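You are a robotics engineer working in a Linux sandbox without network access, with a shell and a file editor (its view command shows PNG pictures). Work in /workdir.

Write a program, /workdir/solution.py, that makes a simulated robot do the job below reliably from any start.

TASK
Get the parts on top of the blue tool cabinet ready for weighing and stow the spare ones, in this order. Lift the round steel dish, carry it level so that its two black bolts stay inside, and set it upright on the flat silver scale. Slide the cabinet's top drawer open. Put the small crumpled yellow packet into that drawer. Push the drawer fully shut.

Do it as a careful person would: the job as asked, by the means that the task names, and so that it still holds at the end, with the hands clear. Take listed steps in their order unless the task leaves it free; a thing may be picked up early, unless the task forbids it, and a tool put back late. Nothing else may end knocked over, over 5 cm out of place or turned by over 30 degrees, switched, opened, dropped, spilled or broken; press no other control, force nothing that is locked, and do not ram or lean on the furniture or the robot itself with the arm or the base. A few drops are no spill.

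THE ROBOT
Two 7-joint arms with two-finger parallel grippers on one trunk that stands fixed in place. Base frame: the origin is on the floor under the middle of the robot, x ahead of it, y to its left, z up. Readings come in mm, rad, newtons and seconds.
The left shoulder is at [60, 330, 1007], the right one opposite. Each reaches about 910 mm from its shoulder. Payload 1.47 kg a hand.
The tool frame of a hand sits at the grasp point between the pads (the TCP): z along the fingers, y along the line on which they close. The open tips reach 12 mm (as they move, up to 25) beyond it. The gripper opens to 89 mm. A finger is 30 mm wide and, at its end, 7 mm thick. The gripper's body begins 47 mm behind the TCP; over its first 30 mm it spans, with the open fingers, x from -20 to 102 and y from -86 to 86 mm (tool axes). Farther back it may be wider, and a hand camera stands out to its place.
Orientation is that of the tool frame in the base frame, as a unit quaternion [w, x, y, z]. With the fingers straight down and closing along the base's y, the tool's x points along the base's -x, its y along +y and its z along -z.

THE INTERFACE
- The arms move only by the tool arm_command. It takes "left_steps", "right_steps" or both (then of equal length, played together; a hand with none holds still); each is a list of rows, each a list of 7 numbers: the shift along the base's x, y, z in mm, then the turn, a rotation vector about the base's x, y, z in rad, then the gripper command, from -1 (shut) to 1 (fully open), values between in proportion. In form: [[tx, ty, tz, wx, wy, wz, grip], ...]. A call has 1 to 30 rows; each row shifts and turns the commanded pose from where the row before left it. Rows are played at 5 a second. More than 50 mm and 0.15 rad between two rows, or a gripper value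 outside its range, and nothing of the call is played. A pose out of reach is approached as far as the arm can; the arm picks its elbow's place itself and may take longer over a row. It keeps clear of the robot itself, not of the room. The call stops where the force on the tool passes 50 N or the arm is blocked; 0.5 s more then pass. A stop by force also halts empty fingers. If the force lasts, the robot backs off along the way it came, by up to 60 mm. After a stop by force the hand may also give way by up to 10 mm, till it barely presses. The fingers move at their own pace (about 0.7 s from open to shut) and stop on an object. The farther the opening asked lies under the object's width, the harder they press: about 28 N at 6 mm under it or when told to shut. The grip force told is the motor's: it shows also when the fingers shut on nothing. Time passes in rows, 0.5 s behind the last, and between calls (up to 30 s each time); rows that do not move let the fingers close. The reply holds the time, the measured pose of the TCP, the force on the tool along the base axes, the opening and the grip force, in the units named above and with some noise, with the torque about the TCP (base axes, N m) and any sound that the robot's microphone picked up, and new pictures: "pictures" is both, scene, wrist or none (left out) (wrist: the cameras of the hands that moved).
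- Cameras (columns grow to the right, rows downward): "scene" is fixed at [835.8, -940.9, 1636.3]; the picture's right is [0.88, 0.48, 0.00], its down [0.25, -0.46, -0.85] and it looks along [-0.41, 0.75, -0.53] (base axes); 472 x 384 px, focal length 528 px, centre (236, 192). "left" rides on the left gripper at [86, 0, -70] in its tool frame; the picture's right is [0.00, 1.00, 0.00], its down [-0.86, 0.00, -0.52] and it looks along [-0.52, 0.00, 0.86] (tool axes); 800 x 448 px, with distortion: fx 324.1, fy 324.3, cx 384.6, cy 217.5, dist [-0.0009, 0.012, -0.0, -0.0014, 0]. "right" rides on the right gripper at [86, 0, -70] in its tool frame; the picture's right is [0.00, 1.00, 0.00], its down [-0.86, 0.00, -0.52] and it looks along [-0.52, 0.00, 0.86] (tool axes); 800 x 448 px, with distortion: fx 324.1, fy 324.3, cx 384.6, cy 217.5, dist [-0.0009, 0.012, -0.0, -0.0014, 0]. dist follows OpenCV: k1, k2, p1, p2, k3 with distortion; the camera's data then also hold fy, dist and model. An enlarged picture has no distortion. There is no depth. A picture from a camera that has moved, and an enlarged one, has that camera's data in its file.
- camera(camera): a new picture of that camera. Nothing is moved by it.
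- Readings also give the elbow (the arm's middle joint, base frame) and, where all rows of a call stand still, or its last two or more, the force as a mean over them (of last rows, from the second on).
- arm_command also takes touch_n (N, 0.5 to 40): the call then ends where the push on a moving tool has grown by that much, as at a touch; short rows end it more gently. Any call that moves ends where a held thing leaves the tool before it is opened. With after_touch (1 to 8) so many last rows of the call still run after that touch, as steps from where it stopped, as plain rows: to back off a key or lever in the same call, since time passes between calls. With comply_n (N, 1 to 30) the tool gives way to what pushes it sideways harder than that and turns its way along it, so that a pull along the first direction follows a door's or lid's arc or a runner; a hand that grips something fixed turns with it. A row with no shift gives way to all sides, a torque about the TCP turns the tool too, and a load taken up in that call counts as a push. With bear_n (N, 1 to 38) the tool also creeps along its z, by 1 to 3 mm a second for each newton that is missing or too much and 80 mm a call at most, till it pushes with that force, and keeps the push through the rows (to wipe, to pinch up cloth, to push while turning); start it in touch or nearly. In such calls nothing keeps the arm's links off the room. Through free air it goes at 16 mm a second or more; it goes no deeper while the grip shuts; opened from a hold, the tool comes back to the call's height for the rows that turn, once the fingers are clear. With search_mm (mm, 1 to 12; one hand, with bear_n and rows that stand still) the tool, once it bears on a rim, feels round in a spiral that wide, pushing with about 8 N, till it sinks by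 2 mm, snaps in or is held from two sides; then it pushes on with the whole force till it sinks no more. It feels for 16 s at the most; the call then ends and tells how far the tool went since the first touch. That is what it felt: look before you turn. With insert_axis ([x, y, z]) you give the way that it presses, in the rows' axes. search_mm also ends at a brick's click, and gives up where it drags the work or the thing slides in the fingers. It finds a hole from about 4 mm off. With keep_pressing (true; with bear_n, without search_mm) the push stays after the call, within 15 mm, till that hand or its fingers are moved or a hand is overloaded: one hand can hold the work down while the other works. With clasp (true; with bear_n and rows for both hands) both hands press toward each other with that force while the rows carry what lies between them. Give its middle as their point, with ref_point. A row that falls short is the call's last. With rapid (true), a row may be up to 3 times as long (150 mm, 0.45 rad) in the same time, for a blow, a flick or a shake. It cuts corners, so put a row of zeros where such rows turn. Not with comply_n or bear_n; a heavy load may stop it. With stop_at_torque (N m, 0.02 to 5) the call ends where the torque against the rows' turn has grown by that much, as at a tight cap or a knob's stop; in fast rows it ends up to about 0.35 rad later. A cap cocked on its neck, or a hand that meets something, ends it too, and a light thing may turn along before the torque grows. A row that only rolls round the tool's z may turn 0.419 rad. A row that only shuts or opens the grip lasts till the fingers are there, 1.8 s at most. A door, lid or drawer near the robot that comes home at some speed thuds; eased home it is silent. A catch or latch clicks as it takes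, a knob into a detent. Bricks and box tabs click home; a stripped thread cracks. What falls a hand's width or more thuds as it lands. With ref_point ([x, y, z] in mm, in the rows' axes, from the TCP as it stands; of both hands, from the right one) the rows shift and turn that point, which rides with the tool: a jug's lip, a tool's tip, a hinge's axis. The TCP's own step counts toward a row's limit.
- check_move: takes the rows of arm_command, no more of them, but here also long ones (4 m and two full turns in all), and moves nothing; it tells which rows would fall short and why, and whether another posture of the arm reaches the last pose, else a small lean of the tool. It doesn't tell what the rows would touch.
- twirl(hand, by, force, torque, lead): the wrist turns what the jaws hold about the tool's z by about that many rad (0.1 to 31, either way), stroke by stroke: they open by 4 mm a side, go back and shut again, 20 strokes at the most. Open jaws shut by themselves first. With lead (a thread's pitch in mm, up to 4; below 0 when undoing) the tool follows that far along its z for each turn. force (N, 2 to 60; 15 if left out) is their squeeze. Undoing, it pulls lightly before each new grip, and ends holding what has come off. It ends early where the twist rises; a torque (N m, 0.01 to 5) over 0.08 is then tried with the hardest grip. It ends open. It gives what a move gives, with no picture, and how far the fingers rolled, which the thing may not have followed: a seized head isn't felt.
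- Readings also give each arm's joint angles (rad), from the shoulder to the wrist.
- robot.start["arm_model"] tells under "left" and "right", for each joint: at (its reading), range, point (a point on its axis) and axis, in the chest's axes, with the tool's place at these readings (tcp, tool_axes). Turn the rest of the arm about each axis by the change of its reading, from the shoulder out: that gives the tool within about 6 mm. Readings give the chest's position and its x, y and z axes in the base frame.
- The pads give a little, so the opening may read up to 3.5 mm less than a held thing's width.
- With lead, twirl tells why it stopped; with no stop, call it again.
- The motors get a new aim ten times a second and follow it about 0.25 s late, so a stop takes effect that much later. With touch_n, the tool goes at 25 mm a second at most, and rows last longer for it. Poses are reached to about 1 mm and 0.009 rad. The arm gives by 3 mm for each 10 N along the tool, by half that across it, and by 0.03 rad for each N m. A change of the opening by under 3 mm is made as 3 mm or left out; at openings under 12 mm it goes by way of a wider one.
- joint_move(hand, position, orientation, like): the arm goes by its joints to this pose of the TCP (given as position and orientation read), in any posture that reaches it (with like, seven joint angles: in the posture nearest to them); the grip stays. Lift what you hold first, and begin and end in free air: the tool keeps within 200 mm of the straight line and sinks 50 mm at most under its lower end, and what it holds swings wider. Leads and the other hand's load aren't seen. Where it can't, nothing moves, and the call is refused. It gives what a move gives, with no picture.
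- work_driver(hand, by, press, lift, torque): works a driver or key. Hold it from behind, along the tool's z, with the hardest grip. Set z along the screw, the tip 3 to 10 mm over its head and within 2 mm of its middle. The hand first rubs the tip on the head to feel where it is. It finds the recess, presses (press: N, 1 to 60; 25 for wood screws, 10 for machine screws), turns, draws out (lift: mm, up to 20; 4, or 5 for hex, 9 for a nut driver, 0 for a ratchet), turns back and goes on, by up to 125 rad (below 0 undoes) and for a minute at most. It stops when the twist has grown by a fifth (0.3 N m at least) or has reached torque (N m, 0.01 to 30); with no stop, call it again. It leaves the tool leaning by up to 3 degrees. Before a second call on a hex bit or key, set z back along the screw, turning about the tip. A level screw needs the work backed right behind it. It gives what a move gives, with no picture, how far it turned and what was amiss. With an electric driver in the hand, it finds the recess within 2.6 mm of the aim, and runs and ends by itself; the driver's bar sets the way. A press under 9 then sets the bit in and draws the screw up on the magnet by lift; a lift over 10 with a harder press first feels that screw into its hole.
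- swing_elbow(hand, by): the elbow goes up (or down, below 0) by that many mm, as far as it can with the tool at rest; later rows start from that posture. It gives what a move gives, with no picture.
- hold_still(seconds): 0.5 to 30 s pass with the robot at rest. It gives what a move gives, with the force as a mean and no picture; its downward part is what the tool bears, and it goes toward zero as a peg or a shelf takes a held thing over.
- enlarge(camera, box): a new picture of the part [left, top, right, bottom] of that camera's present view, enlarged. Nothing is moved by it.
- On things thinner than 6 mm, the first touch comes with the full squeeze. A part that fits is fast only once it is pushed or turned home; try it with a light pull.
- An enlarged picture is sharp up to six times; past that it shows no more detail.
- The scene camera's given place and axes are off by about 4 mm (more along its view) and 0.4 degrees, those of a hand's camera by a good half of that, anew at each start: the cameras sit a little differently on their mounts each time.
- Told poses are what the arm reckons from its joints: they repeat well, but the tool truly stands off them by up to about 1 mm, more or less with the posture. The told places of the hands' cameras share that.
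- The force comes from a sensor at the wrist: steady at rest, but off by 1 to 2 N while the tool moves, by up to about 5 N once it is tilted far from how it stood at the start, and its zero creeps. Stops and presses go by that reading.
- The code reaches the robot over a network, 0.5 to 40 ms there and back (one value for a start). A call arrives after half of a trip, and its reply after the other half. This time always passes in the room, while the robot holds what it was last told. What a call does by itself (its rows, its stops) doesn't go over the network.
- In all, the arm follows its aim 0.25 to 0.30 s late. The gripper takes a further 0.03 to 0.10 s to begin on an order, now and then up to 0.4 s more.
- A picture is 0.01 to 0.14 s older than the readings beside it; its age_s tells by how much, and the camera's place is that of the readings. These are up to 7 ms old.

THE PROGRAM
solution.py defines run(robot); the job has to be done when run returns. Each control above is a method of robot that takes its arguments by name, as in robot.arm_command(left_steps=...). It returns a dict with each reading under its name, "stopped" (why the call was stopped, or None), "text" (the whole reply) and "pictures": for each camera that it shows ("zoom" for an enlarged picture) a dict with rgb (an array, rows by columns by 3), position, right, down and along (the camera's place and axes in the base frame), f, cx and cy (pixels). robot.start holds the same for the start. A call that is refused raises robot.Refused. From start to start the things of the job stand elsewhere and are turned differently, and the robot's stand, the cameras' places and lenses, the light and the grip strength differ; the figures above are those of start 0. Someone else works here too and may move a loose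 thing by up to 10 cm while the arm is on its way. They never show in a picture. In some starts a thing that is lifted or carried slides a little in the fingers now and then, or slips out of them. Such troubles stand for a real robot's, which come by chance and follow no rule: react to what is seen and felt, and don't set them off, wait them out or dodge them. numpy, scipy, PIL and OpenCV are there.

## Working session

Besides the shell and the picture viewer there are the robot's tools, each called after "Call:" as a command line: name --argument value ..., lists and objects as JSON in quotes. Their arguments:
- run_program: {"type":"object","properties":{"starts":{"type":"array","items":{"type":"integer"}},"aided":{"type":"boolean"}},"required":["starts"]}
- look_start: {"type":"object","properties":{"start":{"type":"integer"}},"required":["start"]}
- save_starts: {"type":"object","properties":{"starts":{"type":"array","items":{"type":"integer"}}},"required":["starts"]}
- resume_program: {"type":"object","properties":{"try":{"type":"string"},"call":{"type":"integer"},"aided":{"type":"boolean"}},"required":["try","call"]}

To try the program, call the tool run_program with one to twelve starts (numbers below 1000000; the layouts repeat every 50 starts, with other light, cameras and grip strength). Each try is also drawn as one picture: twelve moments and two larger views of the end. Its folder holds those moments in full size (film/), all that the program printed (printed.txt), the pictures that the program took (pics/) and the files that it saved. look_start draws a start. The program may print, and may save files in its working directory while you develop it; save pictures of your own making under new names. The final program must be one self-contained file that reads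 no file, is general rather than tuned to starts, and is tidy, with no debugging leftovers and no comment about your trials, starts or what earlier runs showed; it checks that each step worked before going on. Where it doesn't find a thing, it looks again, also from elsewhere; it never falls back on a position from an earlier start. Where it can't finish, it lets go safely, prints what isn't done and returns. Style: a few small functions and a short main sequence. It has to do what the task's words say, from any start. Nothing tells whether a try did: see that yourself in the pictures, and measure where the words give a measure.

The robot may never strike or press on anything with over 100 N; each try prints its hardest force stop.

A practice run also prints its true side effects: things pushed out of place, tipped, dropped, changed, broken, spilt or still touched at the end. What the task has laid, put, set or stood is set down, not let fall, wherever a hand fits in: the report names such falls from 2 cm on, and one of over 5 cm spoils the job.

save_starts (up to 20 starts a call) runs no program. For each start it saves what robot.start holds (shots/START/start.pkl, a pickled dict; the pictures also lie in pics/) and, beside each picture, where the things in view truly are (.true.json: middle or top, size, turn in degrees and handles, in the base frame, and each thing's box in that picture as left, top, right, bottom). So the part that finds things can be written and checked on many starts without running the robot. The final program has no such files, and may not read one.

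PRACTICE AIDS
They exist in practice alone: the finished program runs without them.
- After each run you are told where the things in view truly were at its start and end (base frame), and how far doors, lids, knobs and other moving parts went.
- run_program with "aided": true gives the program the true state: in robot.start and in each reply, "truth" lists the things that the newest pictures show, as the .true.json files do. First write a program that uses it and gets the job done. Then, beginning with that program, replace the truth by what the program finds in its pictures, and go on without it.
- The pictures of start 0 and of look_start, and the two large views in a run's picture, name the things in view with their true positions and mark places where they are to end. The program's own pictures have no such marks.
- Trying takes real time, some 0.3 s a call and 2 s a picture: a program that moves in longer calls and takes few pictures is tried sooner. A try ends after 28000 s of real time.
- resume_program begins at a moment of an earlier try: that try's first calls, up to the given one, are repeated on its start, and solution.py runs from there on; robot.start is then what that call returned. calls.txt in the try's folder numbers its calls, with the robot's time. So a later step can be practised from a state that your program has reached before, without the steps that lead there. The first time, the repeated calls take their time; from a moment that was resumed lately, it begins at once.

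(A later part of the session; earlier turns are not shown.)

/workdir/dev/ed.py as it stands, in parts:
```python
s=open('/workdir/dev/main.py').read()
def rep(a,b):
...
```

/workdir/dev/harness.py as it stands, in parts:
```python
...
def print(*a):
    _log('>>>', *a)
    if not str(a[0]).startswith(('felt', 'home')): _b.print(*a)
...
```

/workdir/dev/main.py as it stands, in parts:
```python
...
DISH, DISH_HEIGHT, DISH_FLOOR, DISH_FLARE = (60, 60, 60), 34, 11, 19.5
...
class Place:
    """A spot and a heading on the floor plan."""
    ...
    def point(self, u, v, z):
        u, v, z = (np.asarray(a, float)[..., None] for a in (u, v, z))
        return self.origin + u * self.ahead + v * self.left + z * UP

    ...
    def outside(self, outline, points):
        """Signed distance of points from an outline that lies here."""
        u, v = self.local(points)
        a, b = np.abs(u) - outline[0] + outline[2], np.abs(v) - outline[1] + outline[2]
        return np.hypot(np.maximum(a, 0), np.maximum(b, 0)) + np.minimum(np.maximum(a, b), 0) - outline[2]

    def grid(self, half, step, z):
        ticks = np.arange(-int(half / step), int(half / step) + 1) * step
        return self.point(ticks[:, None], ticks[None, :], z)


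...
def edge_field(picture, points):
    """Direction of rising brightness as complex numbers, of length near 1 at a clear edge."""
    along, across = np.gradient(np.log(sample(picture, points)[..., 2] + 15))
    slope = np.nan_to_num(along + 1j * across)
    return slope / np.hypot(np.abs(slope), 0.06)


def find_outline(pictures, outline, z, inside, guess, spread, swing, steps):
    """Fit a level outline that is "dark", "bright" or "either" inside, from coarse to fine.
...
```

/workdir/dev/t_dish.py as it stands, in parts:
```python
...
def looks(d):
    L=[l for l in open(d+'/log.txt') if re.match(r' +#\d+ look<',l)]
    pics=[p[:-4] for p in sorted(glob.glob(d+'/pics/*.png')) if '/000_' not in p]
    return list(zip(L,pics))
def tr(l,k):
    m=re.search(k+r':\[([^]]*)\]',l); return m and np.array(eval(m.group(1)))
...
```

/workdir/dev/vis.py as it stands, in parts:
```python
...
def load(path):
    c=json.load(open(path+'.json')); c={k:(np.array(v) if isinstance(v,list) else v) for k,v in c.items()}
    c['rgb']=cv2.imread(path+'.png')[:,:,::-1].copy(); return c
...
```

Call:
run_program --starts '[34,50,51,52,53,54,55,56,57,58,59,60]' --aided true

```text
start 34: the program ran to its end; ended at 35 s after 25 calls; force stops 0; side effects: spare bolt was pushed out of place; picture: runs/014_start34/film.png
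truly, at the start (base frame, mm): steel parts dish middle [787.0, -180.0, 977.0], turned 90.0 degrees; bench scale pan top [749.0, 30.0, 978.0], turned 90.0 degrees; top tool cabinet drawer middle [719.0, -100.0, 872.0], slid to 0.0 (shut 0.0, open 375.0); parts packet middle [810.0, 167.0, 979.0], turned -52.0 degrees
truly, at the end (base frame, mm): steel parts dish middle [749.0, 32.0, 995.0], turned 91.0 degrees; bench scale pan top [749.0, 30.0, 978.0], turned 90.0 degrees; top tool cabinet drawer middle [719.0, -100.0, 872.0], slid to 0.0 (shut 0.0, open 375.0); parts packet middle [810.0, 167.0, 979.0], turned -52.0 degrees; black bolt middle [776.0, 31.0, 996.0], turned 107.0 degrees; black bolt middle [782.0, 49.0, 995.0], turned 119.0 degrees; bench scale middle [767.0, 30.0, 969.0], turned 90.0 degrees; bench scale tare button middle [853.0, 85.0, 979.0], slid to -0.0 (shut 0.0, open 2.0); second tool cabinet drawer middle [719.0, -100.0, 779.0], slid to 0.0 (shut 0.0, open 375.0); third tool cabinet drawer middle [719.0, -100.0, 685.0], slid to 0.0 (shut 0.0, open 375.0)
truly, parts that move: top tool cabinet drawer slides from 0 (shut) to 375 (open) mm: 0 at the start, 0 to 0 on the way, 0 at the end; second tool cabinet drawer slides from 0 (shut) to 375 (open) mm: 0 at the start, 0 to 0 on the way, 0 at the end; bench scale tare button slides from 0 (shut) to 2 (open) mm: -0 at the start, -0 to -0 on the way, -0 at the end; third tool cabinet drawer slides from 0 (shut) to 375 (open) mm: 0 at the start, 0 to 0 on the way, 0 at the end; fourth tool cabinet drawer slides from 0 (shut) to 375 (open) mm: 0 at the start, 0 to 0 on the way, 0 at the end
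grip [ 58.  12. -22.] 0 5.7 | lift [ 58.  12. -22.] 0 5.7 | 0.3 [ 51.  11. -44.] 22 11.1 | 0.7 [ 59.  12. -26.] 1 5.7 | 1.0 [ 59.  13. -26.] 1 5.7 |

start 50: the program ran to its end; ended at 33 s after 25 calls; force stops 0; side effects: none; picture: runs/014_start50/film.png
truly, at the start (base frame, mm): steel parts dish middle [676.0, -180.0, 977.0], turned 90.0 degrees; bench scale pan top [638.0, 30.0, 978.0], turned 90.0 degrees; top tool cabinet drawer middle [669.0, -100.0, 872.0], slid to 0.0 (shut 0.0, open 375.0); parts packet middle [585.0, 159.0, 979.0], turned 92.0 degrees; bench scale middle [656.0, 30.0, 969.0], turned 90.0 degrees; bench scale tare button middle [742.0, 85.0, 979.0], slid to -0.0 (shut 0.0, open 2.0)
truly, at the end (base frame, mm): steel parts dish middle [639.0, 29.0, 995.0], turned 90.0 degrees; bench scale pan top [638.0, 30.0, 978.0], turned 90.0 degrees; top tool cabinet drawer middle [669.0, -100.0, 872.0], slid to 0.0 (shut 0.0, open 375.0); parts packet middle [585.0, 159.0, 979.0], turned 92.0 degrees; black bolt middle [628.0, 17.0, 996.0], turned 92.0 degrees; black bolt middle [639.0, 42.0, 996.0], turned 92.0 degrees; bench scale middle [656.0, 30.0, 969.0], turned 90.0 degrees; bench scale tare button middle [742.0, 85.0, 979.0], slid to -0.0 (shut 0.0, open 2.0); second tool cabinet drawer middle [669.0, -100.0, 779.0], slid to 0.0 (shut 0.0, open 375.0); third tool cabinet drawer middle [669.0, -100.0, 685.0], slid to 0.0 (shut 0.0, open 375.0)
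truly, parts that move: top tool cabinet drawer slides from 0 (shut) to 375 (open) mm: 0 at the start, 0 to 0 on the way, 0 at the end; bench scale tare button slides from 0 (shut) to 2 (open) mm: -0 at the start, -0 to -0 on the way, -0 at the end; second tool cabinet drawer slides from 0 (shut) to 375 (open) mm: 0 at the start, 0 to 0 on the way, 0 at the end; third tool cabinet drawer slides from 0 (shut) to 375 (open) mm: 0 at the start, 0 to 0 on the way, 0 at the end; fourth tool cabinet drawer slides from 0 (shut) to 375 (open) mm: 0 at the start, 0 to 0 on the way, 0 at the end
grip [ 57.  14. -22.] 0 5.5 | lift [ 57.  14. -22.] 0 5.5 | 0.3 [ 57.  14. -22.] 0 5.5 | 0.7 [ 57.  14. -22.] 0 5.5 | 1.0 [ 57.  14. -21.] 0 5.5 |

start 51: the program ran to its end; ended at 34 s after 25 calls; force stops 0; side effects: none; picture: runs/014_start51/film.png
truly, at the start (base frame, mm): steel parts dish middle [791.0, -130.0, 977.0], turned 90.0 degrees; bench scale pan top [753.0, 80.0, 978.0], turned 90.0 degrees; top tool cabinet drawer middle [719.0, -50.0, 872.0], slid to 0.0 (shut 0.0, open 375.0); parts packet middle [633.0, 252.0, 979.0], turned 162.0 degrees
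truly, at the end (base frame, mm): steel parts dish middle [750.0, 79.0, 995.0], turned 91.0 degrees; bench scale pan top [753.0, 80.0, 978.0], turned 90.0 degrees; top tool cabinet drawer middle [719.0, -50.0, 872.0], slid to 0.0 (shut 0.0, open 375.0); parts packet middle [633.0, 252.0, 979.0], turned 162.0 degrees; black bolt middle [739.0, 68.0, 996.0], turned 92.0 degrees; black bolt middle [750.0, 92.0, 996.0], turned 93.0 degrees; bench scale middle [771.0, 80.0, 969.0], turned 90.0 degrees; bench scale tare button middle [857.0, 135.0, 979.0], slid to -0.0 (shut 0.0, open 2.0); second tool cabinet drawer middle [719.0, -50.0, 779.0], slid to 0.0 (shut 0.0, open 375.0); third tool cabinet drawer middle [719.0, -50.0, 685.0], slid to 0.0 (shut 0.0, open 375.0); oil can middle [991.0, -300.0, 1053.0], turned 110.0 degrees
truly, parts that move: top tool cabinet drawer slides from 0 (shut) to 375 (open) mm: 0 at the start, 0 to 0 on the way, 0 at the end; second tool cabinet drawer slides from 0 (shut) to 375 (open) mm: 0 at the start, 0 to 0 on the way, 0 at the end; bench scale tare button slides from 0 (shut) to 2 (open) mm: -0 at the start, -0 to -0 on the way, -0 at the end; third tool cabinet drawer slides from 0 (shut) to 375 (open) mm: 0 at the start, 0 to 0 on the way, 0 at the end; fourth tool cabinet drawer slides from 0 (shut) to 375 (open) mm: 0 at the start, 0 to 0 on the way, 0 at the end
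grip [ 48.  34. -22.] 0 5.8 | lift [ 48.  34. -23.] 1 5.8 | 0.3 [ 49.  34. -24.] 1 5.8 | 0.7 [ 49.  34. -24.] 0 5.0 | 1.0 [ 49.  34. -24.] 1 5.0 |

start 52: the program ran to its end; ended at 35 s after 25 calls; force stops 0; side effects: none; picture: runs/014_start52/film.png
truly, at the start (base frame, mm): steel parts dish middle [729.0, -130.0, 977.0], turned 90.0 degrees; bench scale pan top [691.0, 80.0, 978.0], turned 90.0 degrees; top tool cabinet drawer middle [669.0, -50.0, 872.0], slid to 0.0 (shut 0.0, open 375.0); parts packet middle [605.0, 231.0, 979.0], turned 34.0 degrees; black bolt middle [718.0, -142.0, 978.0], turned 92.0 degrees
truly, at the end (base frame, mm): steel parts dish middle [691.0, 81.0, 995.0], turned 92.0 degrees; bench scale pan top [691.0, 80.0, 978.0], turned 90.0 degrees; top tool cabinet drawer middle [669.0, -50.0, 872.0], slid to 0.0 (shut 0.0, open 375.0); parts packet middle [605.0, 231.0, 979.0], turned 34.0 degrees; black bolt middle [680.0, 69.0, 996.0], turned 94.0 degrees; black bolt middle [690.0, 94.0, 996.0], turned 93.0 degrees; bench scale middle [709.0, 80.0, 969.0], turned 90.0 degrees; bench scale tare button middle [795.0, 135.0, 979.0], slid to -0.0 (shut 0.0, open 2.0); second tool cabinet drawer middle [669.0, -50.0, 779.0], slid to 0.0 (shut 0.0, open 375.0); third tool cabinet drawer middle [669.0, -50.0, 685.0], slid to 0.0 (shut 0.0, open 375.0)
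truly, parts that move: top tool cabinet drawer slides from 0 (shut) to 375 (open) mm: 0 at the start, 0 to 0 on the way, 0 at the end; second tool cabinet drawer slides from 0 (shut) to 375 (open) mm: 0 at the start, 0 to 0 on the way, 0 at the end; bench scale tare button slides from 0 (shut) to 2 (open) mm: -0 at the start, -0 to -0 on the way, -0 at the end; third tool cabinet drawer slides from 0 (shut) to 375 (open) mm: 0 at the start, 0 to 0 on the way, 0 at the end; fourth tool cabinet drawer slides from 0 (shut) to 375 (open) mm: 0 at the start, 0 to 0 on the way, 0 at the end
grip [ 57.  18. -22.] 0 5.5 | lift [ 57.  17. -22.] 1 5.5 | 0.3 [ 58.  17. -23.] 1 5.5 | 0.7 [ 57.  17. -23.] 1 5.5 | 1.0 [ 57.  17. -23.] 1 5.5 |

start 53: the program ran to its end; ended at 36 s after 25 calls; force stops 0; side effects: none; picture: runs/014_start53/film.png
truly, at the start (base frame, mm): steel parts dish middle [678.0, -80.0, 977.0], turned 90.0 degrees; bench scale pan top [640.0, 130.0, 978.0], turned 90.0 degrees; top tool cabinet drawer middle [669.0, 0.0, 872.0], slid to 0.0 (shut 0.0, open 375.0); parts packet middle [786.0, 271.0, 979.0], turned 43.0 degrees; bench scale middle [658.0, 130.0, 969.0], turned 90.0 degrees
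truly, at the end (base frame, mm): steel parts dish middle [640.0, 131.0, 995.0], turned 94.0 degrees; bench scale pan top [640.0, 130.0, 978.0], turned 90.0 degrees; top tool cabinet drawer middle [669.0, 0.0, 872.0], slid to 0.0 (shut 0.0, open 375.0); parts packet middle [786.0, 271.0, 979.0], turned 43.0 degrees; black bolt middle [638.0, 145.0, 996.0], turned 95.0 degrees; black bolt middle [629.0, 120.0, 996.0], turned 96.0 degrees; bench scale middle [658.0, 130.0, 969.0], turned 90.0 degrees; bench scale tare button middle [744.0, 185.0, 979.0], slid to -0.0 (shut 0.0, open 2.0); second tool cabinet drawer middle [669.0, 0.0, 779.0], slid to 0.0 (shut 0.0, open 375.0); third tool cabinet drawer middle [669.0, 0.0, 685.0], slid to 0.0 (shut 0.0, open 375.0)
truly, parts that move: top tool cabinet drawer slides from 0 (shut) to 375 (open) mm: 0 at the start, 0 to 0 on the way, 0 at the end; bench scale tare button slides from 0 (shut) to 2 (open) mm: -0 at the start, -0 to -0 on the way, -0 at the end; second tool cabinet drawer slides from 0 (shut) to 375 (open) mm: 0 at the start, 0 to 0 on the way, 0 at the end; third tool cabinet drawer slides from 0 (shut) to 375 (open) mm: 0 at the start, 0 to 0 on the way, 0 at the end; fourth tool cabinet drawer slides from 0 (shut) to 375 (open) mm: 0 at the start, 0 to 0 on the way, 0 at the end
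grip [ 50. -33. -23.] 1 5.8 | lift [ 49. -33. -23.] 1 5.8 | 0.3 [ 49. -34. -23.] 1 5.8 | 0.7 [ 49. -33. -22.] 1 5.8 | 1.0 [ 49. -33. -23.] 1 5.8 |

start 54: the program ran to its end; ended at 35 s after 25 calls; force stops 0; side effects: none; picture: runs/014_start54/film.png
truly, at the start (base frame, mm): steel parts dish middle [662.0, -180.0, 977.0], turned 90.0 degrees; bench scale pan top [627.0, 30.0, 978.0], turned 90.0 degrees; top tool cabinet drawer middle [669.0, -100.0, 872.0], slid to 0.0 (shut 0.0, open 375.0); parts packet middle [644.0, 202.0, 979.0], turned 168.0 degrees; bench scale middle [645.0, 30.0, 969.0], turned 90.0 degrees; black bolt middle [651.0, -191.0, 978.0], turned 92.0 degrees; black bolt middle [662.0, -167.0, 978.0], turned 92.0 degrees; bench scale tare button middle [731.0, 85.0, 979.0], slid to -0.0 (shut 0.0, open 2.0)
truly, at the end (base frame, mm): steel parts dish middle [627.0, 32.0, 995.0], turned 90.0 degrees; bench scale pan top [627.0, 30.0, 978.0], turned 90.0 degrees; top tool cabinet drawer middle [669.0, -100.0, 872.0], slid to 0.0 (shut 0.0, open 375.0); parts packet middle [644.0, 202.0, 979.0], turned 168.0 degrees; black bolt middle [616.0, 21.0, 996.0], turned 92.0 degrees; black bolt middle [627.0, 45.0, 996.0], turned 92.0 degrees; bench scale middle [645.0, 30.0, 969.0], turned 90.0 degrees; bench scale tare button middle [731.0, 85.0, 979.0], slid to -0.0 (shut 0.0, open 2.0); second tool cabinet drawer middle [669.0, -100.0, 779.0], slid to 0.0 (shut 0.0, open 375.0); third tool cabinet drawer middle [669.0, -100.0, 685.0], slid to 0.0 (shut 0.0, open 375.0)
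truly, parts that move: top tool cabinet drawer slides from 0 (shut) to 375 (open) mm: 0 at the start, 0 to 0 on the way, 0 at the end; bench scale tare button slides from 0 (shut) to 2 (open) mm: -0 at the start, -0 to -0 on the way, -0 at the end; second tool cabinet drawer slides from 0 (shut) to 375 (open) mm: 0 at the start, 0 to 0 on the way, 0 at the end; third tool cabinet drawer slides from 0 (shut) to 375 (open) mm: 0 at the start, 0 to 0 on the way, 0 at the end; fourth tool cabinet drawer slides from 0 (shut) to 375 (open) mm: 0 at the start, 0 to 0 on the way, 0 at the end
grip [ 57.  14. -22.] 0 5.6 | lift [ 58.  14. -23.] 1 5.6 | 0.3 [ 57.  14. -24.] 1 5.6 | 0.7 [ 57.  14. -23.] 1 5.6 | 1.0 [ 58.  13. -23.] 1 5.6 |

start 55: the program ran to its end; ended at 35 s after 25 calls; force stops 0; side effects: none; picture: runs/014_start55/film.png
truly, at the start (base frame, mm): steel parts dish middle [677.0, -180.0, 977.0], turned 90.0 degrees; bench scale pan top [639.0, 30.0, 978.0], turned 90.0 degrees; top tool cabinet drawer middle [669.0, -100.0, 872.0], slid to 0.0 (shut 0.0, open 375.0); parts packet middle [821.0, 136.0, 979.0], turned -33.0 degrees; bench scale middle [657.0, 30.0, 969.0], turned 90.0 degrees; black bolt middle [666.0, -191.0, 978.0], turned 92.0 degrees
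truly, at the end (base frame, mm): steel parts dish middle [639.0, 26.0, 995.0], turned 91.0 degrees; bench scale pan top [639.0, 30.0, 978.0], turned 90.0 degrees; top tool cabinet drawer middle [669.0, -100.0, 872.0], slid to 0.0 (shut 0.0, open 375.0); parts packet middle [821.0, 136.0, 979.0], turned -33.0 degrees; black bolt middle [628.0, 14.0, 996.0], turned 93.0 degrees; black bolt middle [639.0, 38.0, 996.0], turned 92.0 degrees; bench scale middle [657.0, 30.0, 969.0], turned 90.0 degrees; bench scale tare button middle [743.0, 85.0, 979.0], slid to -0.0 (shut 0.0, open 2.0); second tool cabinet drawer middle [669.0, -100.0, 779.0], slid to 0.0 (shut 0.0, open 375.0); third tool cabinet drawer middle [669.0, -100.0, 685.0], slid to 0.0 (shut 0.0, open 375.0)
truly, parts that move: top tool cabinet drawer slides from 0 (shut) to 375 (open) mm: 0 at the start, 0 to 0 on the way, 0 at the end; second tool cabinet drawer slides from 0 (shut) to 375 (open) mm: 0 at the start, 0 to 0 on the way, 0 at the end; bench scale tare button slides from 0 (shut) to 2 (open) mm: -0 at the start, -0 to -0 on the way, -0 at the end; third tool cabinet drawer slides from 0 (shut) to 375 (open) mm: 0 at the start, 0 to 0 on the way, 0 at the end; fourth tool cabinet drawer slides from 0 (shut) to 375 (open) mm: 0 at the start, 0 to 0 on the way, 0 at the end
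grip [ 58.  14. -21.] 0 5.7 | lift [ 58.  13. -22.] 0 5.7 | 0.3 [ 57.  13. -22.] 0 5.7 | 0.7 [ 57.  13. -21.] 0 5.7 | 1.0 [ 57.  14. -22.] 0 5.7 |

start 56: the program ran to its end; ended at 36 s after 25 calls; force stops 0; side effects: none; picture: runs/014_start56/film.png
truly, at the start (base frame, mm): steel parts dish middle [728.0, -180.0, 977.0], turned 90.0 degrees; bench scale pan top [690.0, 30.0, 978.0], turned 90.0 degrees; top tool cabinet drawer middle [669.0, -100.0, 872.0], slid to 0.0 (shut 0.0, open 375.0); parts packet middle [850.0, 206.0, 979.0], turned 165.0 degrees; bench scale middle [708.0, 30.0, 969.0], turned 90.0 degrees
truly, at the end (base frame, mm): steel parts dish middle [686.0, 31.0, 995.0], turned 89.0 degrees; bench scale pan top [690.0, 30.0, 978.0], turned 90.0 degrees; top tool cabinet drawer middle [669.0, -100.0, 872.0], slid to 0.0 (shut 0.0, open 375.0); parts packet middle [850.0, 206.0, 979.0], turned 165.0 degrees; black bolt middle [675.0, 19.0, 996.0], turned 91.0 degrees; black bolt middle [686.0, 43.0, 996.0], turned 91.0 degrees; bench scale middle [708.0, 30.0, 969.0], turned 90.0 degrees; bench scale tare button middle [794.0, 85.0, 979.0], slid to -0.0 (shut 0.0, open 2.0); second tool cabinet drawer middle [669.0, -100.0, 779.0], slid to 0.0 (shut 0.0, open 375.0); third tool cabinet drawer middle [669.0, -100.0, 685.0], slid to 0.0 (shut 0.0, open 375.0)
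truly, parts that move: top tool cabinet drawer slides from 0 (shut) to 375 (open) mm: 0 at the start, 0 to 0 on the way, 0 at the end; second tool cabinet drawer slides from 0 (shut) to 375 (open) mm: 0 at the start, 0 to 0 on the way, 0 at the end; bench scale tare button slides from 0 (shut) to 2 (open) mm: -0 at the start, -0 to -0 on the way, -0 at the end; third tool cabinet drawer slides from 0 (shut) to 375 (open) mm: 0 at the start, 0 to 0 on the way, 0 at the end; fourth tool cabinet drawer slides from 0 (shut) to 375 (open) mm: 0 at the start, 0 to 0 on the way, 0 at the end
grip [ 58.  14. -22.] 0 5.7 | lift [ 58.  13. -23.] 0 5.7 | 0.3 [ 57.  13. -23.] 1 5.7 | 0.7 [ 57.  14. -23.] 1 5.7 | 1.0 [ 58.  13. -22.] 0 5.7 |

start 57: the program ran to its end; ended at 38 s after 26 calls; force stops 0; side effects: none; picture: runs/014_start57/film.png
truly, at the start (base frame, mm): steel parts dish middle [734.0, -80.0, 977.0], turned 90.0 degrees; bench scale pan top [696.0, 130.0, 978.0], turned 90.0 degrees; top tool cabinet drawer middle [669.0, 0.0, 872.0], slid to 0.0 (shut 0.0, open 375.0); parts packet middle [663.0, 300.0, 979.0], turned -113.0 degrees; bench scale middle [714.0, 130.0, 969.0], turned 90.0 degrees
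truly, at the end (base frame, mm): steel parts dish middle [693.0, 128.0, 995.0], turned 86.0 degrees; bench scale pan top [696.0, 130.0, 978.0], turned 90.0 degrees; top tool cabinet drawer middle [669.0, 0.0, 872.0], slid to 0.0 (shut 0.0, open 375.0); parts packet middle [663.0, 300.0, 979.0], turned -113.0 degrees; black bolt middle [693.0, 142.0, 996.0], turned 89.0 degrees; black bolt middle [681.0, 118.0, 996.0], turned 88.0 degrees; bench scale middle [714.0, 130.0, 969.0], turned 90.0 degrees; bench scale tare button middle [800.0, 185.0, 979.0], slid to -0.0 (shut 0.0, open 2.0); second tool cabinet drawer middle [669.0, 0.0, 779.0], slid to 0.0 (shut 0.0, open 375.0); third tool cabinet drawer middle [669.0, 0.0, 685.0], slid to 0.0 (shut 0.0, open 375.0)
truly, parts that move: top tool cabinet drawer slides from 0 (shut) to 375 (open) mm: 0 at the start, 0 to 0 on the way, 0 at the end; bench scale tare button slides from 0 (shut) to 2 (open) mm: -0 at the start, -0 to -0 on the way, -0 at the end; second tool cabinet drawer slides from 0 (shut) to 375 (open) mm: 0 at the start, 0 to 0 on the way, 0 at the end; third tool cabinet drawer slides from 0 (shut) to 375 (open) mm: 0 at the start, 0 to 0 on the way, 0 at the end; fourth tool cabinet drawer slides from 0 (shut) to 375 (open) mm: 0 at the start, 0 to 0 on the way, 0 at the end
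grip [ 50. -30. -22.] 0 4.0 | lift [ 50. -31. -23.] 2 4.0 | 0.3 [ 50. -31. -24.] 2 4.0 | 0.7 [ 51. -30. -23.] 2 4.0 | 1.0 [ 50. -30. -24.] 2 4.0 |

start 58: the program ran to its end; ended at 33 s after 25 calls; force stops 0; side effects: none; picture: runs/014_start58/film.png
truly, at the start (base frame, mm): steel parts dish middle [526.0, 413.0, 977.0], turned 135.0 degrees; bench scale pan top [351.0, 535.0, 978.0], turned 135.0 degrees; top tool cabinet drawer middle [473.0, 473.0, 872.0], slid to 0.0 (shut 0.0, open 375.0); parts packet middle [337.0, 742.0, 979.0], turned 64.0 degrees; bench scale middle [363.0, 547.0, 969.0], turned 135.0 degrees; black bolt middle [517.0, 422.0, 978.0], turned 137.0 degrees; black bolt middle [527.0, 397.0, 978.0], turned 137.0 degrees; bench scale tare button middle [385.0, 647.0, 979.0], slid to -0.0 (shut 0.0, open 2.0)
truly, at the end (base frame, mm): steel parts dish middle [356.0, 529.0, 995.0], turned 135.0 degrees; bench scale pan top [351.0, 535.0, 978.0], turned 135.0 degrees; top tool cabinet drawer middle [473.0, 473.0, 872.0], slid to 0.0 (shut 0.0, open 375.0); parts packet middle [337.0, 742.0, 979.0], turned 64.0 degrees; black bolt middle [347.0, 538.0, 996.0], turned 137.0 degrees; black bolt middle [357.0, 513.0, 996.0], turned 137.0 degrees; bench scale middle [363.0, 547.0, 969.0], turned 135.0 degrees; second tool cabinet drawer middle [473.0, 473.0, 779.0], slid to 0.0 (shut 0.0, open 375.0); third tool cabinet drawer middle [473.0, 473.0, 685.0], slid to 0.0 (shut 0.0, open 375.0)
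truly, parts that move: top tool cabinet drawer slides from 0 (shut) to 375 (open) mm: 0 at the start, 0 to 0 on the way, 0 at the end; bench scale tare button slides from 0 (shut) to 2 (open) mm: -0 at the start, -0 to -0 on the way, -0 at the end; second tool cabinet drawer slides from 0 (shut) to 375 (open) mm: 0 at the start, 0 to 0 on the way, 0 at the end; third tool cabinet drawer slides from 0 (shut) to 375 (open) mm: 0 at the start, 0 to 0 on the way, 0 at the end; fourth tool cabinet drawer slides from 0 (shut) to 375 (open) mm: 0 at the start, 0 to 0 on the way, 0 at the end
grip [ 58.  10. -21.] 0 5.8 | lift [ 58.  10. -22.] 1 5.8 | 0.3 [ 58.  11. -21.] 0 5.8 | 0.7 [ 58.  10. -21.] 0 5.8 | 1.0 [ 58.  11. -21.] 0 5.8 |

start 59: the program ran to its end; ended at 42 s after 26 calls; force stops 0; side effects: spare bolt was pushed out of place; picture: runs/014_start59/film.png
truly, at the start (base frame, mm): steel parts dish middle [731.0, -80.0, 977.0], turned 90.0 degrees; bench scale pan top [693.0, 130.0, 978.0], turned 90.0 degrees; top tool cabinet drawer middle [669.0, 0.0, 872.0], slid to 0.0 (shut 0.0, open 375.0); parts packet middle [734.0, 274.0, 979.0], turned -47.0 degrees; black bolt middle [720.0, -92.0, 978.0], turned 92.0 degrees; black bolt middle [731.0, -67.0, 978.0], turned 92.0 degrees; bench scale middle [711.0, 130.0, 969.0], turned 90.0 degrees
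truly, at the end (base frame, mm): steel parts dish middle [696.0, 130.0, 995.0], turned 91.0 degrees; bench scale pan top [693.0, 130.0, 978.0], turned 90.0 degrees; top tool cabinet drawer middle [669.0, 0.0, 872.0], slid to 0.0 (shut 0.0, open 375.0); parts packet middle [734.0, 274.0, 979.0], turned -47.0 degrees; black bolt middle [714.0, 112.0, 996.0], turned 81.0 degrees; bench scale middle [711.0, 130.0, 969.0], turned 90.0 degrees; black bolt middle [733.0, 123.0, 995.0], turned 81.0 degrees; bench scale tare button middle [797.0, 185.0, 979.0], slid to -0.0 (shut 0.0, open 2.0); second tool cabinet drawer middle [669.0, 0.0, 779.0], slid to 0.0 (shut 0.0, open 375.0); third tool cabinet drawer middle [669.0, 0.0, 685.0], slid to 0.0 (shut 0.0, open 375.0)
truly, parts that move: top tool cabinet drawer slides from 0 (shut) to 375 (open) mm: 0 at the start, 0 to 0 on the way, 0 at the end; bench scale tare button slides from 0 (shut) to 2 (open) mm: -0 at the start, -0 to -0 on the way, -0 at the end; second tool cabinet drawer slides from 0 (shut) to 375 (open) mm: 0 at the start, 0 to 0 on the way, 0 at the end; third tool cabinet drawer slides from 0 (shut) to 375 (open) mm: 0 at the start, 0 to 0 on the way, 0 at the end; fourth tool cabinet drawer slides from 0 (shut) to 375 (open) mm: 0 at the start, 0 to 0 on the way, 0 at the end
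grip [ 51. -30. -22.] 0 5.0 | lift [ 53. -31. -29.] 1 4.7 | 0.3 [ 53. -31. -29.] 1 4.7 | 0.7 [ 53. -31. -29.] 1 4.7 | 1.0 [ 53. -31. -28.] 1 4.7 |

start 60: the program ran to its end; ended at 36 s after 25 calls; force stops 0; side effects: none; picture: runs/014_start60/film.png
truly, at the start (base frame, mm): steel parts dish middle [502.0, -615.0, 977.0], turned 45.0 degrees; bench scale pan top [624.0, -440.0, 978.0], turned 45.0 degrees; top tool cabinet drawer middle [508.0, -509.0, 872.0], slid to 0.0 (shut 0.0, open 375.0); parts packet middle [837.0, -521.0, 979.0], turned 79.0 degrees; black bolt middle [486.0, -616.0, 978.0], turned 47.0 degrees; black bolt middle [511.0, -606.0, 978.0], turned 47.0 degrees; bench scale middle [636.0, -453.0, 969.0], turned 45.0 degrees
truly, at the end (base frame, mm): steel parts dish middle [620.0, -438.0, 995.0], turned 43.0 degrees; bench scale pan top [624.0, -440.0, 978.0], turned 45.0 degrees; top tool cabinet drawer middle [508.0, -509.0, 872.0], slid to 0.0 (shut 0.0, open 375.0); parts packet middle [837.0, -521.0, 979.0], turned 79.0 degrees; black bolt middle [605.0, -437.0, 996.0], turned 45.0 degrees; black bolt middle [630.0, -429.0, 996.0], turned 45.0 degrees; bench scale middle [636.0, -453.0, 969.0], turned 45.0 degrees; bench scale tare button middle [736.0, -475.0, 979.0], slid to -0.0 (shut 0.0, open 2.0); second tool cabinet drawer middle [508.0, -509.0, 779.0], slid to 0.0 (shut 0.0, open 375.0); third tool cabinet drawer middle [508.0, -509.0, 685.0], slid to 0.0 (shut 0.0, open 375.0)
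truly, parts that move: top tool cabinet drawer slides from 0 (shut) to 375 (open) mm: 0 at the start, 0 to 0 on the way, 0 at the end; bench scale tare button slides from 0 (shut) to 2 (open) mm: -0 at the start, -0 to -0 on the way, -0 at the end; second tool cabinet drawer slides from 0 (shut) to 375 (open) mm: 0 at the start, 0 to 0 on the way, 0 at the end; third tool cabinet drawer slides from 0 (shut) to 375 (open) mm: 0 at the start, 0 to 0 on the way, 0 at the end; fourth tool cabinet drawer slides from 0 (shut) to 375 (open) mm: 0 at the start, 0 to 0 on the way, 0 at the end
grip [ 50. -31. -21.] 1 5.7 | lift [ 49. -31. -21.] 1 5.7 | 0.3 [ 49. -31. -21.] 1 5.7 | 0.7 [ 50. -32. -22.] 1 5.7 | 1.0 [ 49. -32. -21.] 1 5.7 |
```

```bash
cd /workdir; grep -v find_outline runs/014_start50/log.txt | sed 's/ q\[[^]]*\]//' | cut -c1-150 | tail -16; cat > solution.py <<'E'
import numpy as np
def show(robot, tag):
    r = robot.camera(camera='right')
    d = [t for t in r['truth'] if t['name'] == 'steel parts dish'][0]
    print(tag, 'tilt', d.get('tilt'), [(np.array(t['centre']) - d['centre']).tolist() for t in r['truth'] if 'bolt' in t['name']])
def run(robot):
    show(robot, 'start')
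    out = np.array([57, 14, 0]) / np.hypot(57, 14); axis = np.cross([0, 0, 1], out)
    robot.arm_command(right_steps=[[0, 0, 10, 0, 0, 0, -1]] * 3)
    for i in range(9):
        robot.arm_command(right_steps=[[0, 0, 0, *(axis * np.radians(3 if i < 3 else 1.5) / 3), -1]] * 3 + [[0] * 6 + [-1]] * 2)
        show(robot, i)
E
```

```text
   #11 go<pinch_dish<weigh_dish r t21.4 [619.8, -194.0, 998.6] F[-0.2, 0.0, 0.1] M[0.0, -0.02, 0.01] w24.0
   #12 look<pinch_dish<weigh_dish steel parts:[676.0, -180.0, 977.0] top tool ca:0.0 parts packe:[585.0, 159.0, 979.0] bench scale:[656.0, 30.0, 969.0
     = find_dish [ 677.  -180.5  960. ]
   #13 open_to<pinch_dish<weigh_dish r t22.7 [619.7, -193.9, 998.5] F[-0.7, 0.1, -0.1] M[-0.02, -0.07, 0.01] w5.5
   #14 look<weigh_dish steel parts:[677.0, -180.0, 977.0] top tool ca:0.0 parts packe:[585.0, 159.0, 979.0] bench scale:[656.0, 30.0, 969.0]
   #15 go<weigh_dish r t24.1 [620.1, -194.3, 1044.0] F[0.1, 0.1, -2.2] M[-0.05, 0.12, -0.01] w5.5
   #16 look<weigh_dish steel parts:[677.0, -180.0, 1022.0] top tool ca:0.0 parts packe:[585.0, 159.0, 979.0] bench scale:[656.0, 30.0, 969.0]
   #17 go<weigh_dish r t25.6 [608.1, -124.5, 1043.8] F[0.0, -0.1, -2.1] M[0.0, 0.1, 0.01] w5.5
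   #18 look<weigh_dish steel parts:[665.0, -110.0, 1022.0] top tool ca:0.0 parts packe:[585.0, 159.0, 979.0] bench scale:[656.0, 30.0, 969.0]
   #19 go<weigh_dish r t27.0 [594.0, -55.1, 1044.2] F[0.0, 0.1, -2.0] M[-0.05, 0.1, -0.01] w5.5
   #20 look<weigh_dish steel parts:[651.0, -41.0, 1022.0] top tool ca:0.0 parts packe:[585.0, 159.0, 979.0] bench scale:[656.0, 30.0, 969.0]
   #21 go<weigh_dish r t28.4 [582.1, 14.8, 1043.4] F[0.1, 0.1, -2.3] M[-0.04, 0.11, 0.0] w5.5
   #22 look<weigh_dish steel parts:[639.0, 29.0, 1022.0] top tool ca:0.0 parts packe:[585.0, 159.0, 979.0] bench scale:[656.0, 30.0, 969.0]
   #23 set_down<weigh_dish r t30.8 [582.4, 15.0, 1016.6] F[0.2, 0.2, -1.2] M[-0.02, 0.07, 0.0] w5.5 !! stopped in row 9 (right hand): the force on the
   #24 open_to<set_down<weigh_dish r t31.7 [582.4, 15.0, 1016.7] F[0.1, 0.2, 0.1] M[-0.04, 0.02, -0.01] w24.0
   #25 back_off<set_down<weigh_dish r t33.1 [560.8, 9.3, 1078.0] F[-0.1, 0.3, 0.0] M[-0.04, -0.01, -0.02] w24.0
```

Call:
resume_program --try "014_start50" --call 16 --aided true

```text
start 50: the program ran to its end; ended at 40 s after 20 calls; force stops 0; side effects: parts dish is still touched; picture: runs/015_start50/film.png
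truly, at the start (base frame, mm): steel parts dish middle [676.0, -180.0, 977.0], turned 90.0 degrees; bench scale pan top [638.0, 30.0, 978.0], turned 90.0 degrees; top tool cabinet drawer middle [669.0, -100.0, 872.0], slid to 0.0 (shut 0.0, open 375.0); parts packet middle [585.0, 159.0, 979.0], turned 92.0 degrees; bench scale middle [656.0, 30.0, 969.0], turned 90.0 degrees; bench scale tare button middle [742.0, 85.0, 979.0], slid to -0.0 (shut 0.0, open 2.0)
truly, at the end (base frame, mm): steel parts dish middle [668.0, -182.0, 1035.0], turned 91.0 degrees; bench scale pan top [638.0, 30.0, 978.0], turned 90.0 degrees; top tool cabinet drawer middle [669.0, -100.0, 872.0], slid to 0.0 (shut 0.0, open 375.0); parts packet middle [585.0, 159.0, 979.0], turned 92.0 degrees; black bolt middle [697.0, -186.0, 1027.0], turned 115.0 degrees; black bolt middle [701.0, -164.0, 1024.0], turned 116.0 degrees; bench scale middle [656.0, 30.0, 969.0], turned 90.0 degrees; oil can middle [876.0, -350.0, 1053.0], turned 110.0 degrees; second tool cabinet drawer middle [669.0, -100.0, 779.0], slid to 0.0 (shut 0.0, open 375.0); bench scale tare button middle [742.0, 85.0, 979.0], slid to -0.0 (shut 0.0, open 2.0); third tool cabinet drawer middle [669.0, -100.0, 685.0], slid to 0.0 (shut 0.0, open 375.0)
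truly, parts that move: top tool cabinet drawer slides from 0 (shut) to 375 (open) mm: 0 at the start, 0 to 0 on the way, 0 at the end; bench scale tare button slides from 0 (shut) to 2 (open) mm: -0 at the start, -0 to -0 on the way, -0 at the end; second tool cabinet drawer slides from 0 (shut) to 375 (open) mm: 0 at the start, 0 to 0 on the way, 0 at the end; third tool cabinet drawer slides from 0 (shut) to 375 (open) mm: 0 at the start, 0 to 0 on the way, 0 at the end; fourth tool cabinet drawer slides from 0 (shut) to 375 (open) mm: 0 at the start, 0 to 0 on the way, 0 at the end
start tilt 0 [[-11.0, -11.0, 2.0], [0.0, 13.0, 1.0]]
0 tilt 3 [[-11.0, -12.0, 2.0], [0.0, 12.0, 1.0]]
1 tilt 6 [[-11.0, -11.0, 3.0], [0.0, 13.0, 1.0]]
2 tilt 9 [[-11.0, -11.0, 3.0], [0.0, 13.0, 1.0]]
3 tilt 11 [[-10.0, -11.0, 3.0], [0.0, 13.0, 0.0]]
4 tilt 12 [[-10.0, -12.0, 5.0], [0.0, 13.0, 1.0]]
5 tilt 14 [[-10.0, -12.0, 5.0], [0.0, 12.0, 1.0]]
6 tilt 16 [[-10.0, -11.0, 5.0], [0.0, 13.0, 1.0]]
7 tilt 17 [[-9.0, -11.0, 5.0], [1.0, 13.0, 0.0]]
8 tilt 19 [[29.0, -4.0, -8.0], [33.0, 18.0, -11.0]]
```

```bash
cd /workdir; cat dev/t_dish.py | head -40; ls runs/014_start34/pics | tr '\n' ' '; cat runs/014_start34/pics/017_right.json 2>/dev/null | head -30
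```

```text
import sys,glob,json,re; sys.path.insert(0,'dev')
from main import *
import vis
def looks(d):
    L=[l for l in open(d+'/log.txt') if re.match(r' +#\d+ look<',l)]
    pics=[p[:-4] for p in sorted(glob.glob(d+'/pics/*.png')) if '/000_' not in p]
    return list(zip(L,pics))
def tr(l,k):
    m=re.search(k+r':\[([^]]*)\]',l); return m and np.array(eval(m.group(1)))
if __name__=='__main__':
    rows=[]
    for d in sys.argv[1:]:
        ims=[]
        for l,f in [x for x in looks('runs/'+d) if 'weigh_dish' in x[0]][-5:]:
            t=tr(l,'steel parts'); p=vis.load(f)
            g=Place(t).grid(80,0.6,t[2]+17)
            im=np.nan_to_num(sample(p,g)).astype(np.uint8).copy()
            c=len(im)//2
            cv2.circle(im,(c,c),int(60/0.6),(255,0,0),1)
            ims.append(im[::-1,::-1])
        rows.append(np.hstack((ims+[ims[0]*0]*5)[:5]))
    cv2.imwrite('/tmp/a.png',np.vstack(rows)[:,:,::-1])
000_left.json 000_left.png 000_right.json 000_right.png 000_scene.json 000_scene.png 004_right.json 004_right.png 006_right.json 006_right.png 011_right.json 011_right.png 015_right.json 015_right.png 017_right.json 017_right.png 019_right.json 019_right.png 022_right.json 022_right.png 024_right.json 024_right.png 026_right.json 026_right.png {"position": [688.0, -112.3, 1065.0], "right": [0.9226, 0.1931, 0.334], "down": [0.0031, -0.8695, 0.4939], "along": [0.3857, -0.4546, -0.8029], "f": 324.1, "cx": 384.6, "cy": 217.5, "fy": 324.3, "dist": [-0.0009, 0.012, -0.0, -0.0014, 0], "model": "radial", "age_s": 0.04}
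```

```bash
cd /workdir; cat > dev/t_held.py <<'E'
import sys,time; sys.path.insert(0,'/workdir/dev')
from t_dish import *
def fit3(p,near,offs,step):
    fits=[(find_outline([p],DISH,near[2]+DISH_HEIGHT+o,'either',Place(near),12,0,(step,)),o) for o in offs]
    (rim,score),o=max(fits,key=lambda f:f[0][1]); return rim.point(0,0,near[2]+o),score
def reg(p0,p1,dish):
    def field(p,half):
        pts=Place(dish).grid(half,1,dish[2]+DISH_HEIGHT)
        return edge_field(p,pts+p['position']-p0['position'])**2,pts
    a,pts=field(p0,68); b,_=field(p1,88)
    a=a*(np.abs(Place(dish).outside(DISH,pts))<5)
    pair=[np.dstack([x.real,x.imag]).astype(np.float32) for x in (b,a)]
    m=cv2.matchTemplate(*pair,cv2.TM_CCORR)/(np.abs(a)**2).sum()
    _,s,_,(c,r)=cv2.minMaxLoc(m); return (r-20,c-20),round(s,2),round(m[20,20],2)
for d in sorted(glob.glob('runs/'+sys.argv[1]+'*')):
    L=[x for x in looks(d) if 'look<weigh_dish' in x[0]]
    p0=vis.load(L[0][1]); t0=tr(L[0][0],'steel parts')-(0,0,17)
    t=time.time(); ref,s=fit3(p0,t0,range(-10,11),1); dt=time.time()-t
    print(d[5:],'ref',(ref-t0).round(),round(s,2),'%.1fs'%dt)
    for l,f in L[1:]:
        p=vis.load(f); mv=np.array(p['position'])-p0['position']
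        e,s=fit3(p,t0+mv,range(-20,11),1)
        print('    true',(tr(l,'steel parts')-(0,0,17)-t0-mv).round(),'fit',(e-ref-mv).round(),round(s,2),'reg',reg(p0,p,ref))
E
python3 dev/t_held.py 014
```

```text
014_start34 ref [0. 0. 1.] 0.72 0.9s
    true [ 1.  1. -1.] fit [ 0. -0. -1.] 0.7 reg ((0, 0), 0.7, np.float32(0.7))
    true [ -6.  -1. -22.] fit [ 0. 11.  6.] 0.22 reg ((4, 1), 0.16, np.float32(0.09))
    true [ 2.  1. -5.] fit [ 2.  1. -5.] 0.66 reg ((-9, 7), 0.34, np.float32(0.25))
    true [ 2.  2. -5.] fit [ 2.  0. -5.] 0.63 reg ((-10, 6), 0.35, np.float32(0.23))
014_start50 ref [ 0.  0. -2.] 0.68 0.9s
    true [-0.  0. -1.] fit [ 0.  0. -1.] 0.68 reg ((-1, 0), 0.68, np.float32(0.63))
    true [ 0.  0. -0.] fit [0. 0. 0.] 0.66 reg ((0, 0), 0.86, np.float32(0.86))
    true [ 0. -0. -1.] fit [0. 0. 0.] 0.63 reg ((0, 0), 0.82, np.float32(0.82))
    true [-0.  0.  0.] fit [0. 0. 0.] 0.6 reg ((0, 0), 0.79, np.float32(0.79))
014_start51 ref [ 0. -2.  1.] 0.72 0.8s
    true [ 0. -0. -1.] fit [ 1.  0. -2.] 0.64 reg ((-1, 0), 0.57, np.float32(0.53))
    true [ 1.  1. -1.] fit [ 1.  1. -2.] 0.69 reg ((-1, 1), 0.55, np.float32(0.51))
    true [ 1.  0. -2.] fit [ 0.  0. -2.] 0.66 reg ((-5, 0), 0.47, np.float32(0.37))
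    true [ 1. -0. -2.] fit [ 1.  1. -3.] 0.68 reg ((-6, 0), 0.47, np.float32(0.36))
014_start52 ref [-2.  1.  0.] 0.71 0.7s
    true [-0. -1. -0.] fit [ 0. -1. -1.] 0.69 reg ((-1, 0), 0.68, np.float32(0.67))
    true [-0. -0. -1.] fit [ 1. -1. -1.] 0.66 reg ((0, 0), 0.72, np.float32(0.72))
    true [-0. -0. -0.] fit [ 0. -1. -1.] 0.65 reg ((0, 0), 0.65, np.float32(0.65))
    true [-0. -1. -0.] fit [ 0. -1. -1.] 0.63 reg ((0, -1), 0.61, np.float32(0.61))
014_start53 ref [-2.  4.  0.] 0.69 0.8s
    true [-0. -0. -1.] fit [0. 1. 0.] 0.7 reg ((0, 0), 0.77, np.float32(0.77))
    true [-0. -1. -1.] fit [0. 1. 0.] 0.68 reg ((0, 0), 0.73, np.float32(0.73))
    true [-0. -0. -0.] fit [0. 0. 0.] 0.63 reg ((0, 0), 0.69, np.float32(0.69))
    true [-0. -0. -1.] fit [-1.  0.  0.] 0.63 reg ((0, 0), 0.65, np.float32(0.65))
014_start54 ref [-2.  1.  4.] 0.74 0.8s
    true [ 0.  0. -1.] fit [ 0.  0. -1.] 0.71 reg ((-1, 0), 0.68, np.float32(0.67))
    true [-0.  0. -1.] fit [ 0. -1. -1.] 0.68 reg ((0, 0), 0.71, np.float32(0.71))
    true [ 0.  0. -1.] fit [ 0. -1. -1.] 0.65 reg ((0, 0), 0.69, np.float32(0.69))
    true [ 1. -0. -0.] fit [ 1. -1. -1.] 0.63 reg ((0, 0), 0.68, np.float32(0.68))
014_start55 ref [-1.  1.  3.] 0.7 0.8s
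    true [-1. -1. -1.] fit [ 0.  0. -1.] 0.72 reg ((-1, 0), 0.66, np.float32(0.53))
    true [-1. -0. -1.] fit [ 0.  0. -1.] 0.7 reg ((-1, 0), 0.66, np.float32(0.55))
    true [-1. -1. -1.] fit [ 0.  0. -1.] 0.66 reg ((-1, 0), 0.66, np.float32(0.58))
    true [-1.  0. -1.] fit [ 0.  0. -1.] 0.62 reg ((-1, 0), 0.64, np.float32(0.58))
014_start56 ref [-1. -1. -1.] 0.68 0.6s
    true [-1. -1. -1.] fit [-1. -1. -1.] 0.68 reg ((-1, 0), 0.58, np.float32(0.47))
    true [-1. -0. -2.] fit [-1. -1. -1.] 0.67 reg ((-1, 0), 0.6, np.float32(0.51))
    true [-1.  0. -1.] fit [-1. -1. -1.] 0.67 reg ((-1, 1), 0.55, np.float32(0.45))
    true [-0. -1. -1.] fit [-1. -1.  0.] 0.61 reg ((0, 0), 0.66, np.float32(0.66))
014_start57 ref [-3. -3. -3.] 0.72 0.9s
    true [-0. -0. -2.] fit [ 1. -2. -4.] 0.69 reg ((-3, 6), 0.47, np.float32(0.47))
    true [-0. -1. -2.] fit [ 1. -2. -4.] 0.68 reg ((-3, 6), 0.48, np.float32(0.42))
    true [-0. -0. -1.] fit [ 1. -2. -4.] 0.63 reg ((-3, 6), 0.48, np.float32(0.4))
    true [-0. -0. -2.] fit [ 1. -2. -4.] 0.61 reg ((-3, 6), 0.44, np.float32(0.38))
014_start58 ref [1. 1. 1.] 0.7 0.6s
    true [ 1. -0.  0.] fit [ 1.  0. -1.] 0.69 reg ((0, 0), 0.73, np.float32(0.73))
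    true [0. 0. 0.] fit [ 1.  0. -1.] 0.7 reg ((0, 0), 0.88, np.float32(0.88))
    true [-0.  0.  0.] fit [ 1.  0. -1.] 0.66 reg ((0, 0), 0.82, np.float32(0.82))
    true [-0.  0.  0.] fit [0. 0. 0.] 0.63 reg ((0, 0), 0.77, np.float32(0.77))
014_start59 ref [-3.  2.  1.] 0.72 0.5s
    true [ 2. -1. -7.] fit [ 3. -3. -9.] 0.7 reg ((-5, 15), 0.33, np.float32(0.31))
    true [ 1. -0. -6.] fit [ 3. -3. -9.] 0.67 reg ((-5, 15), 0.32, np.float32(0.23))
    true [ 1. -1. -7.] fit [ 3. -3. -9.] 0.63 reg ((-5, 15), 0.31, np.float32(0.23))
    true [ 1. -2. -6.] fit [ 2. -4. -9.] 0.61 reg ((-3, 16), 0.34, np.float32(0.24))
014_start60 ref [-1. -2.  0.] 0.69 0.6s
    true [ 0.  0. -1.] fit [ 1. -1. -2.] 0.68 reg ((0, 1), 0.52, np.float32(0.5))
    true [-1.  0. -1.] fit [ 1. -1. -2.] 0.72 reg ((-1, 4), 0.56, np.float32(0.52))
    true [ 0. -0. -1.] fit [ 1. -1. -2.] 0.66 reg ((-1, 3), 0.53, np.float32(0.49))
    true [-1. -0. -1.] fit [ 1. -1. -2.] 0.63 reg ((0, 1), 0.49, np.float32(0.45))
```

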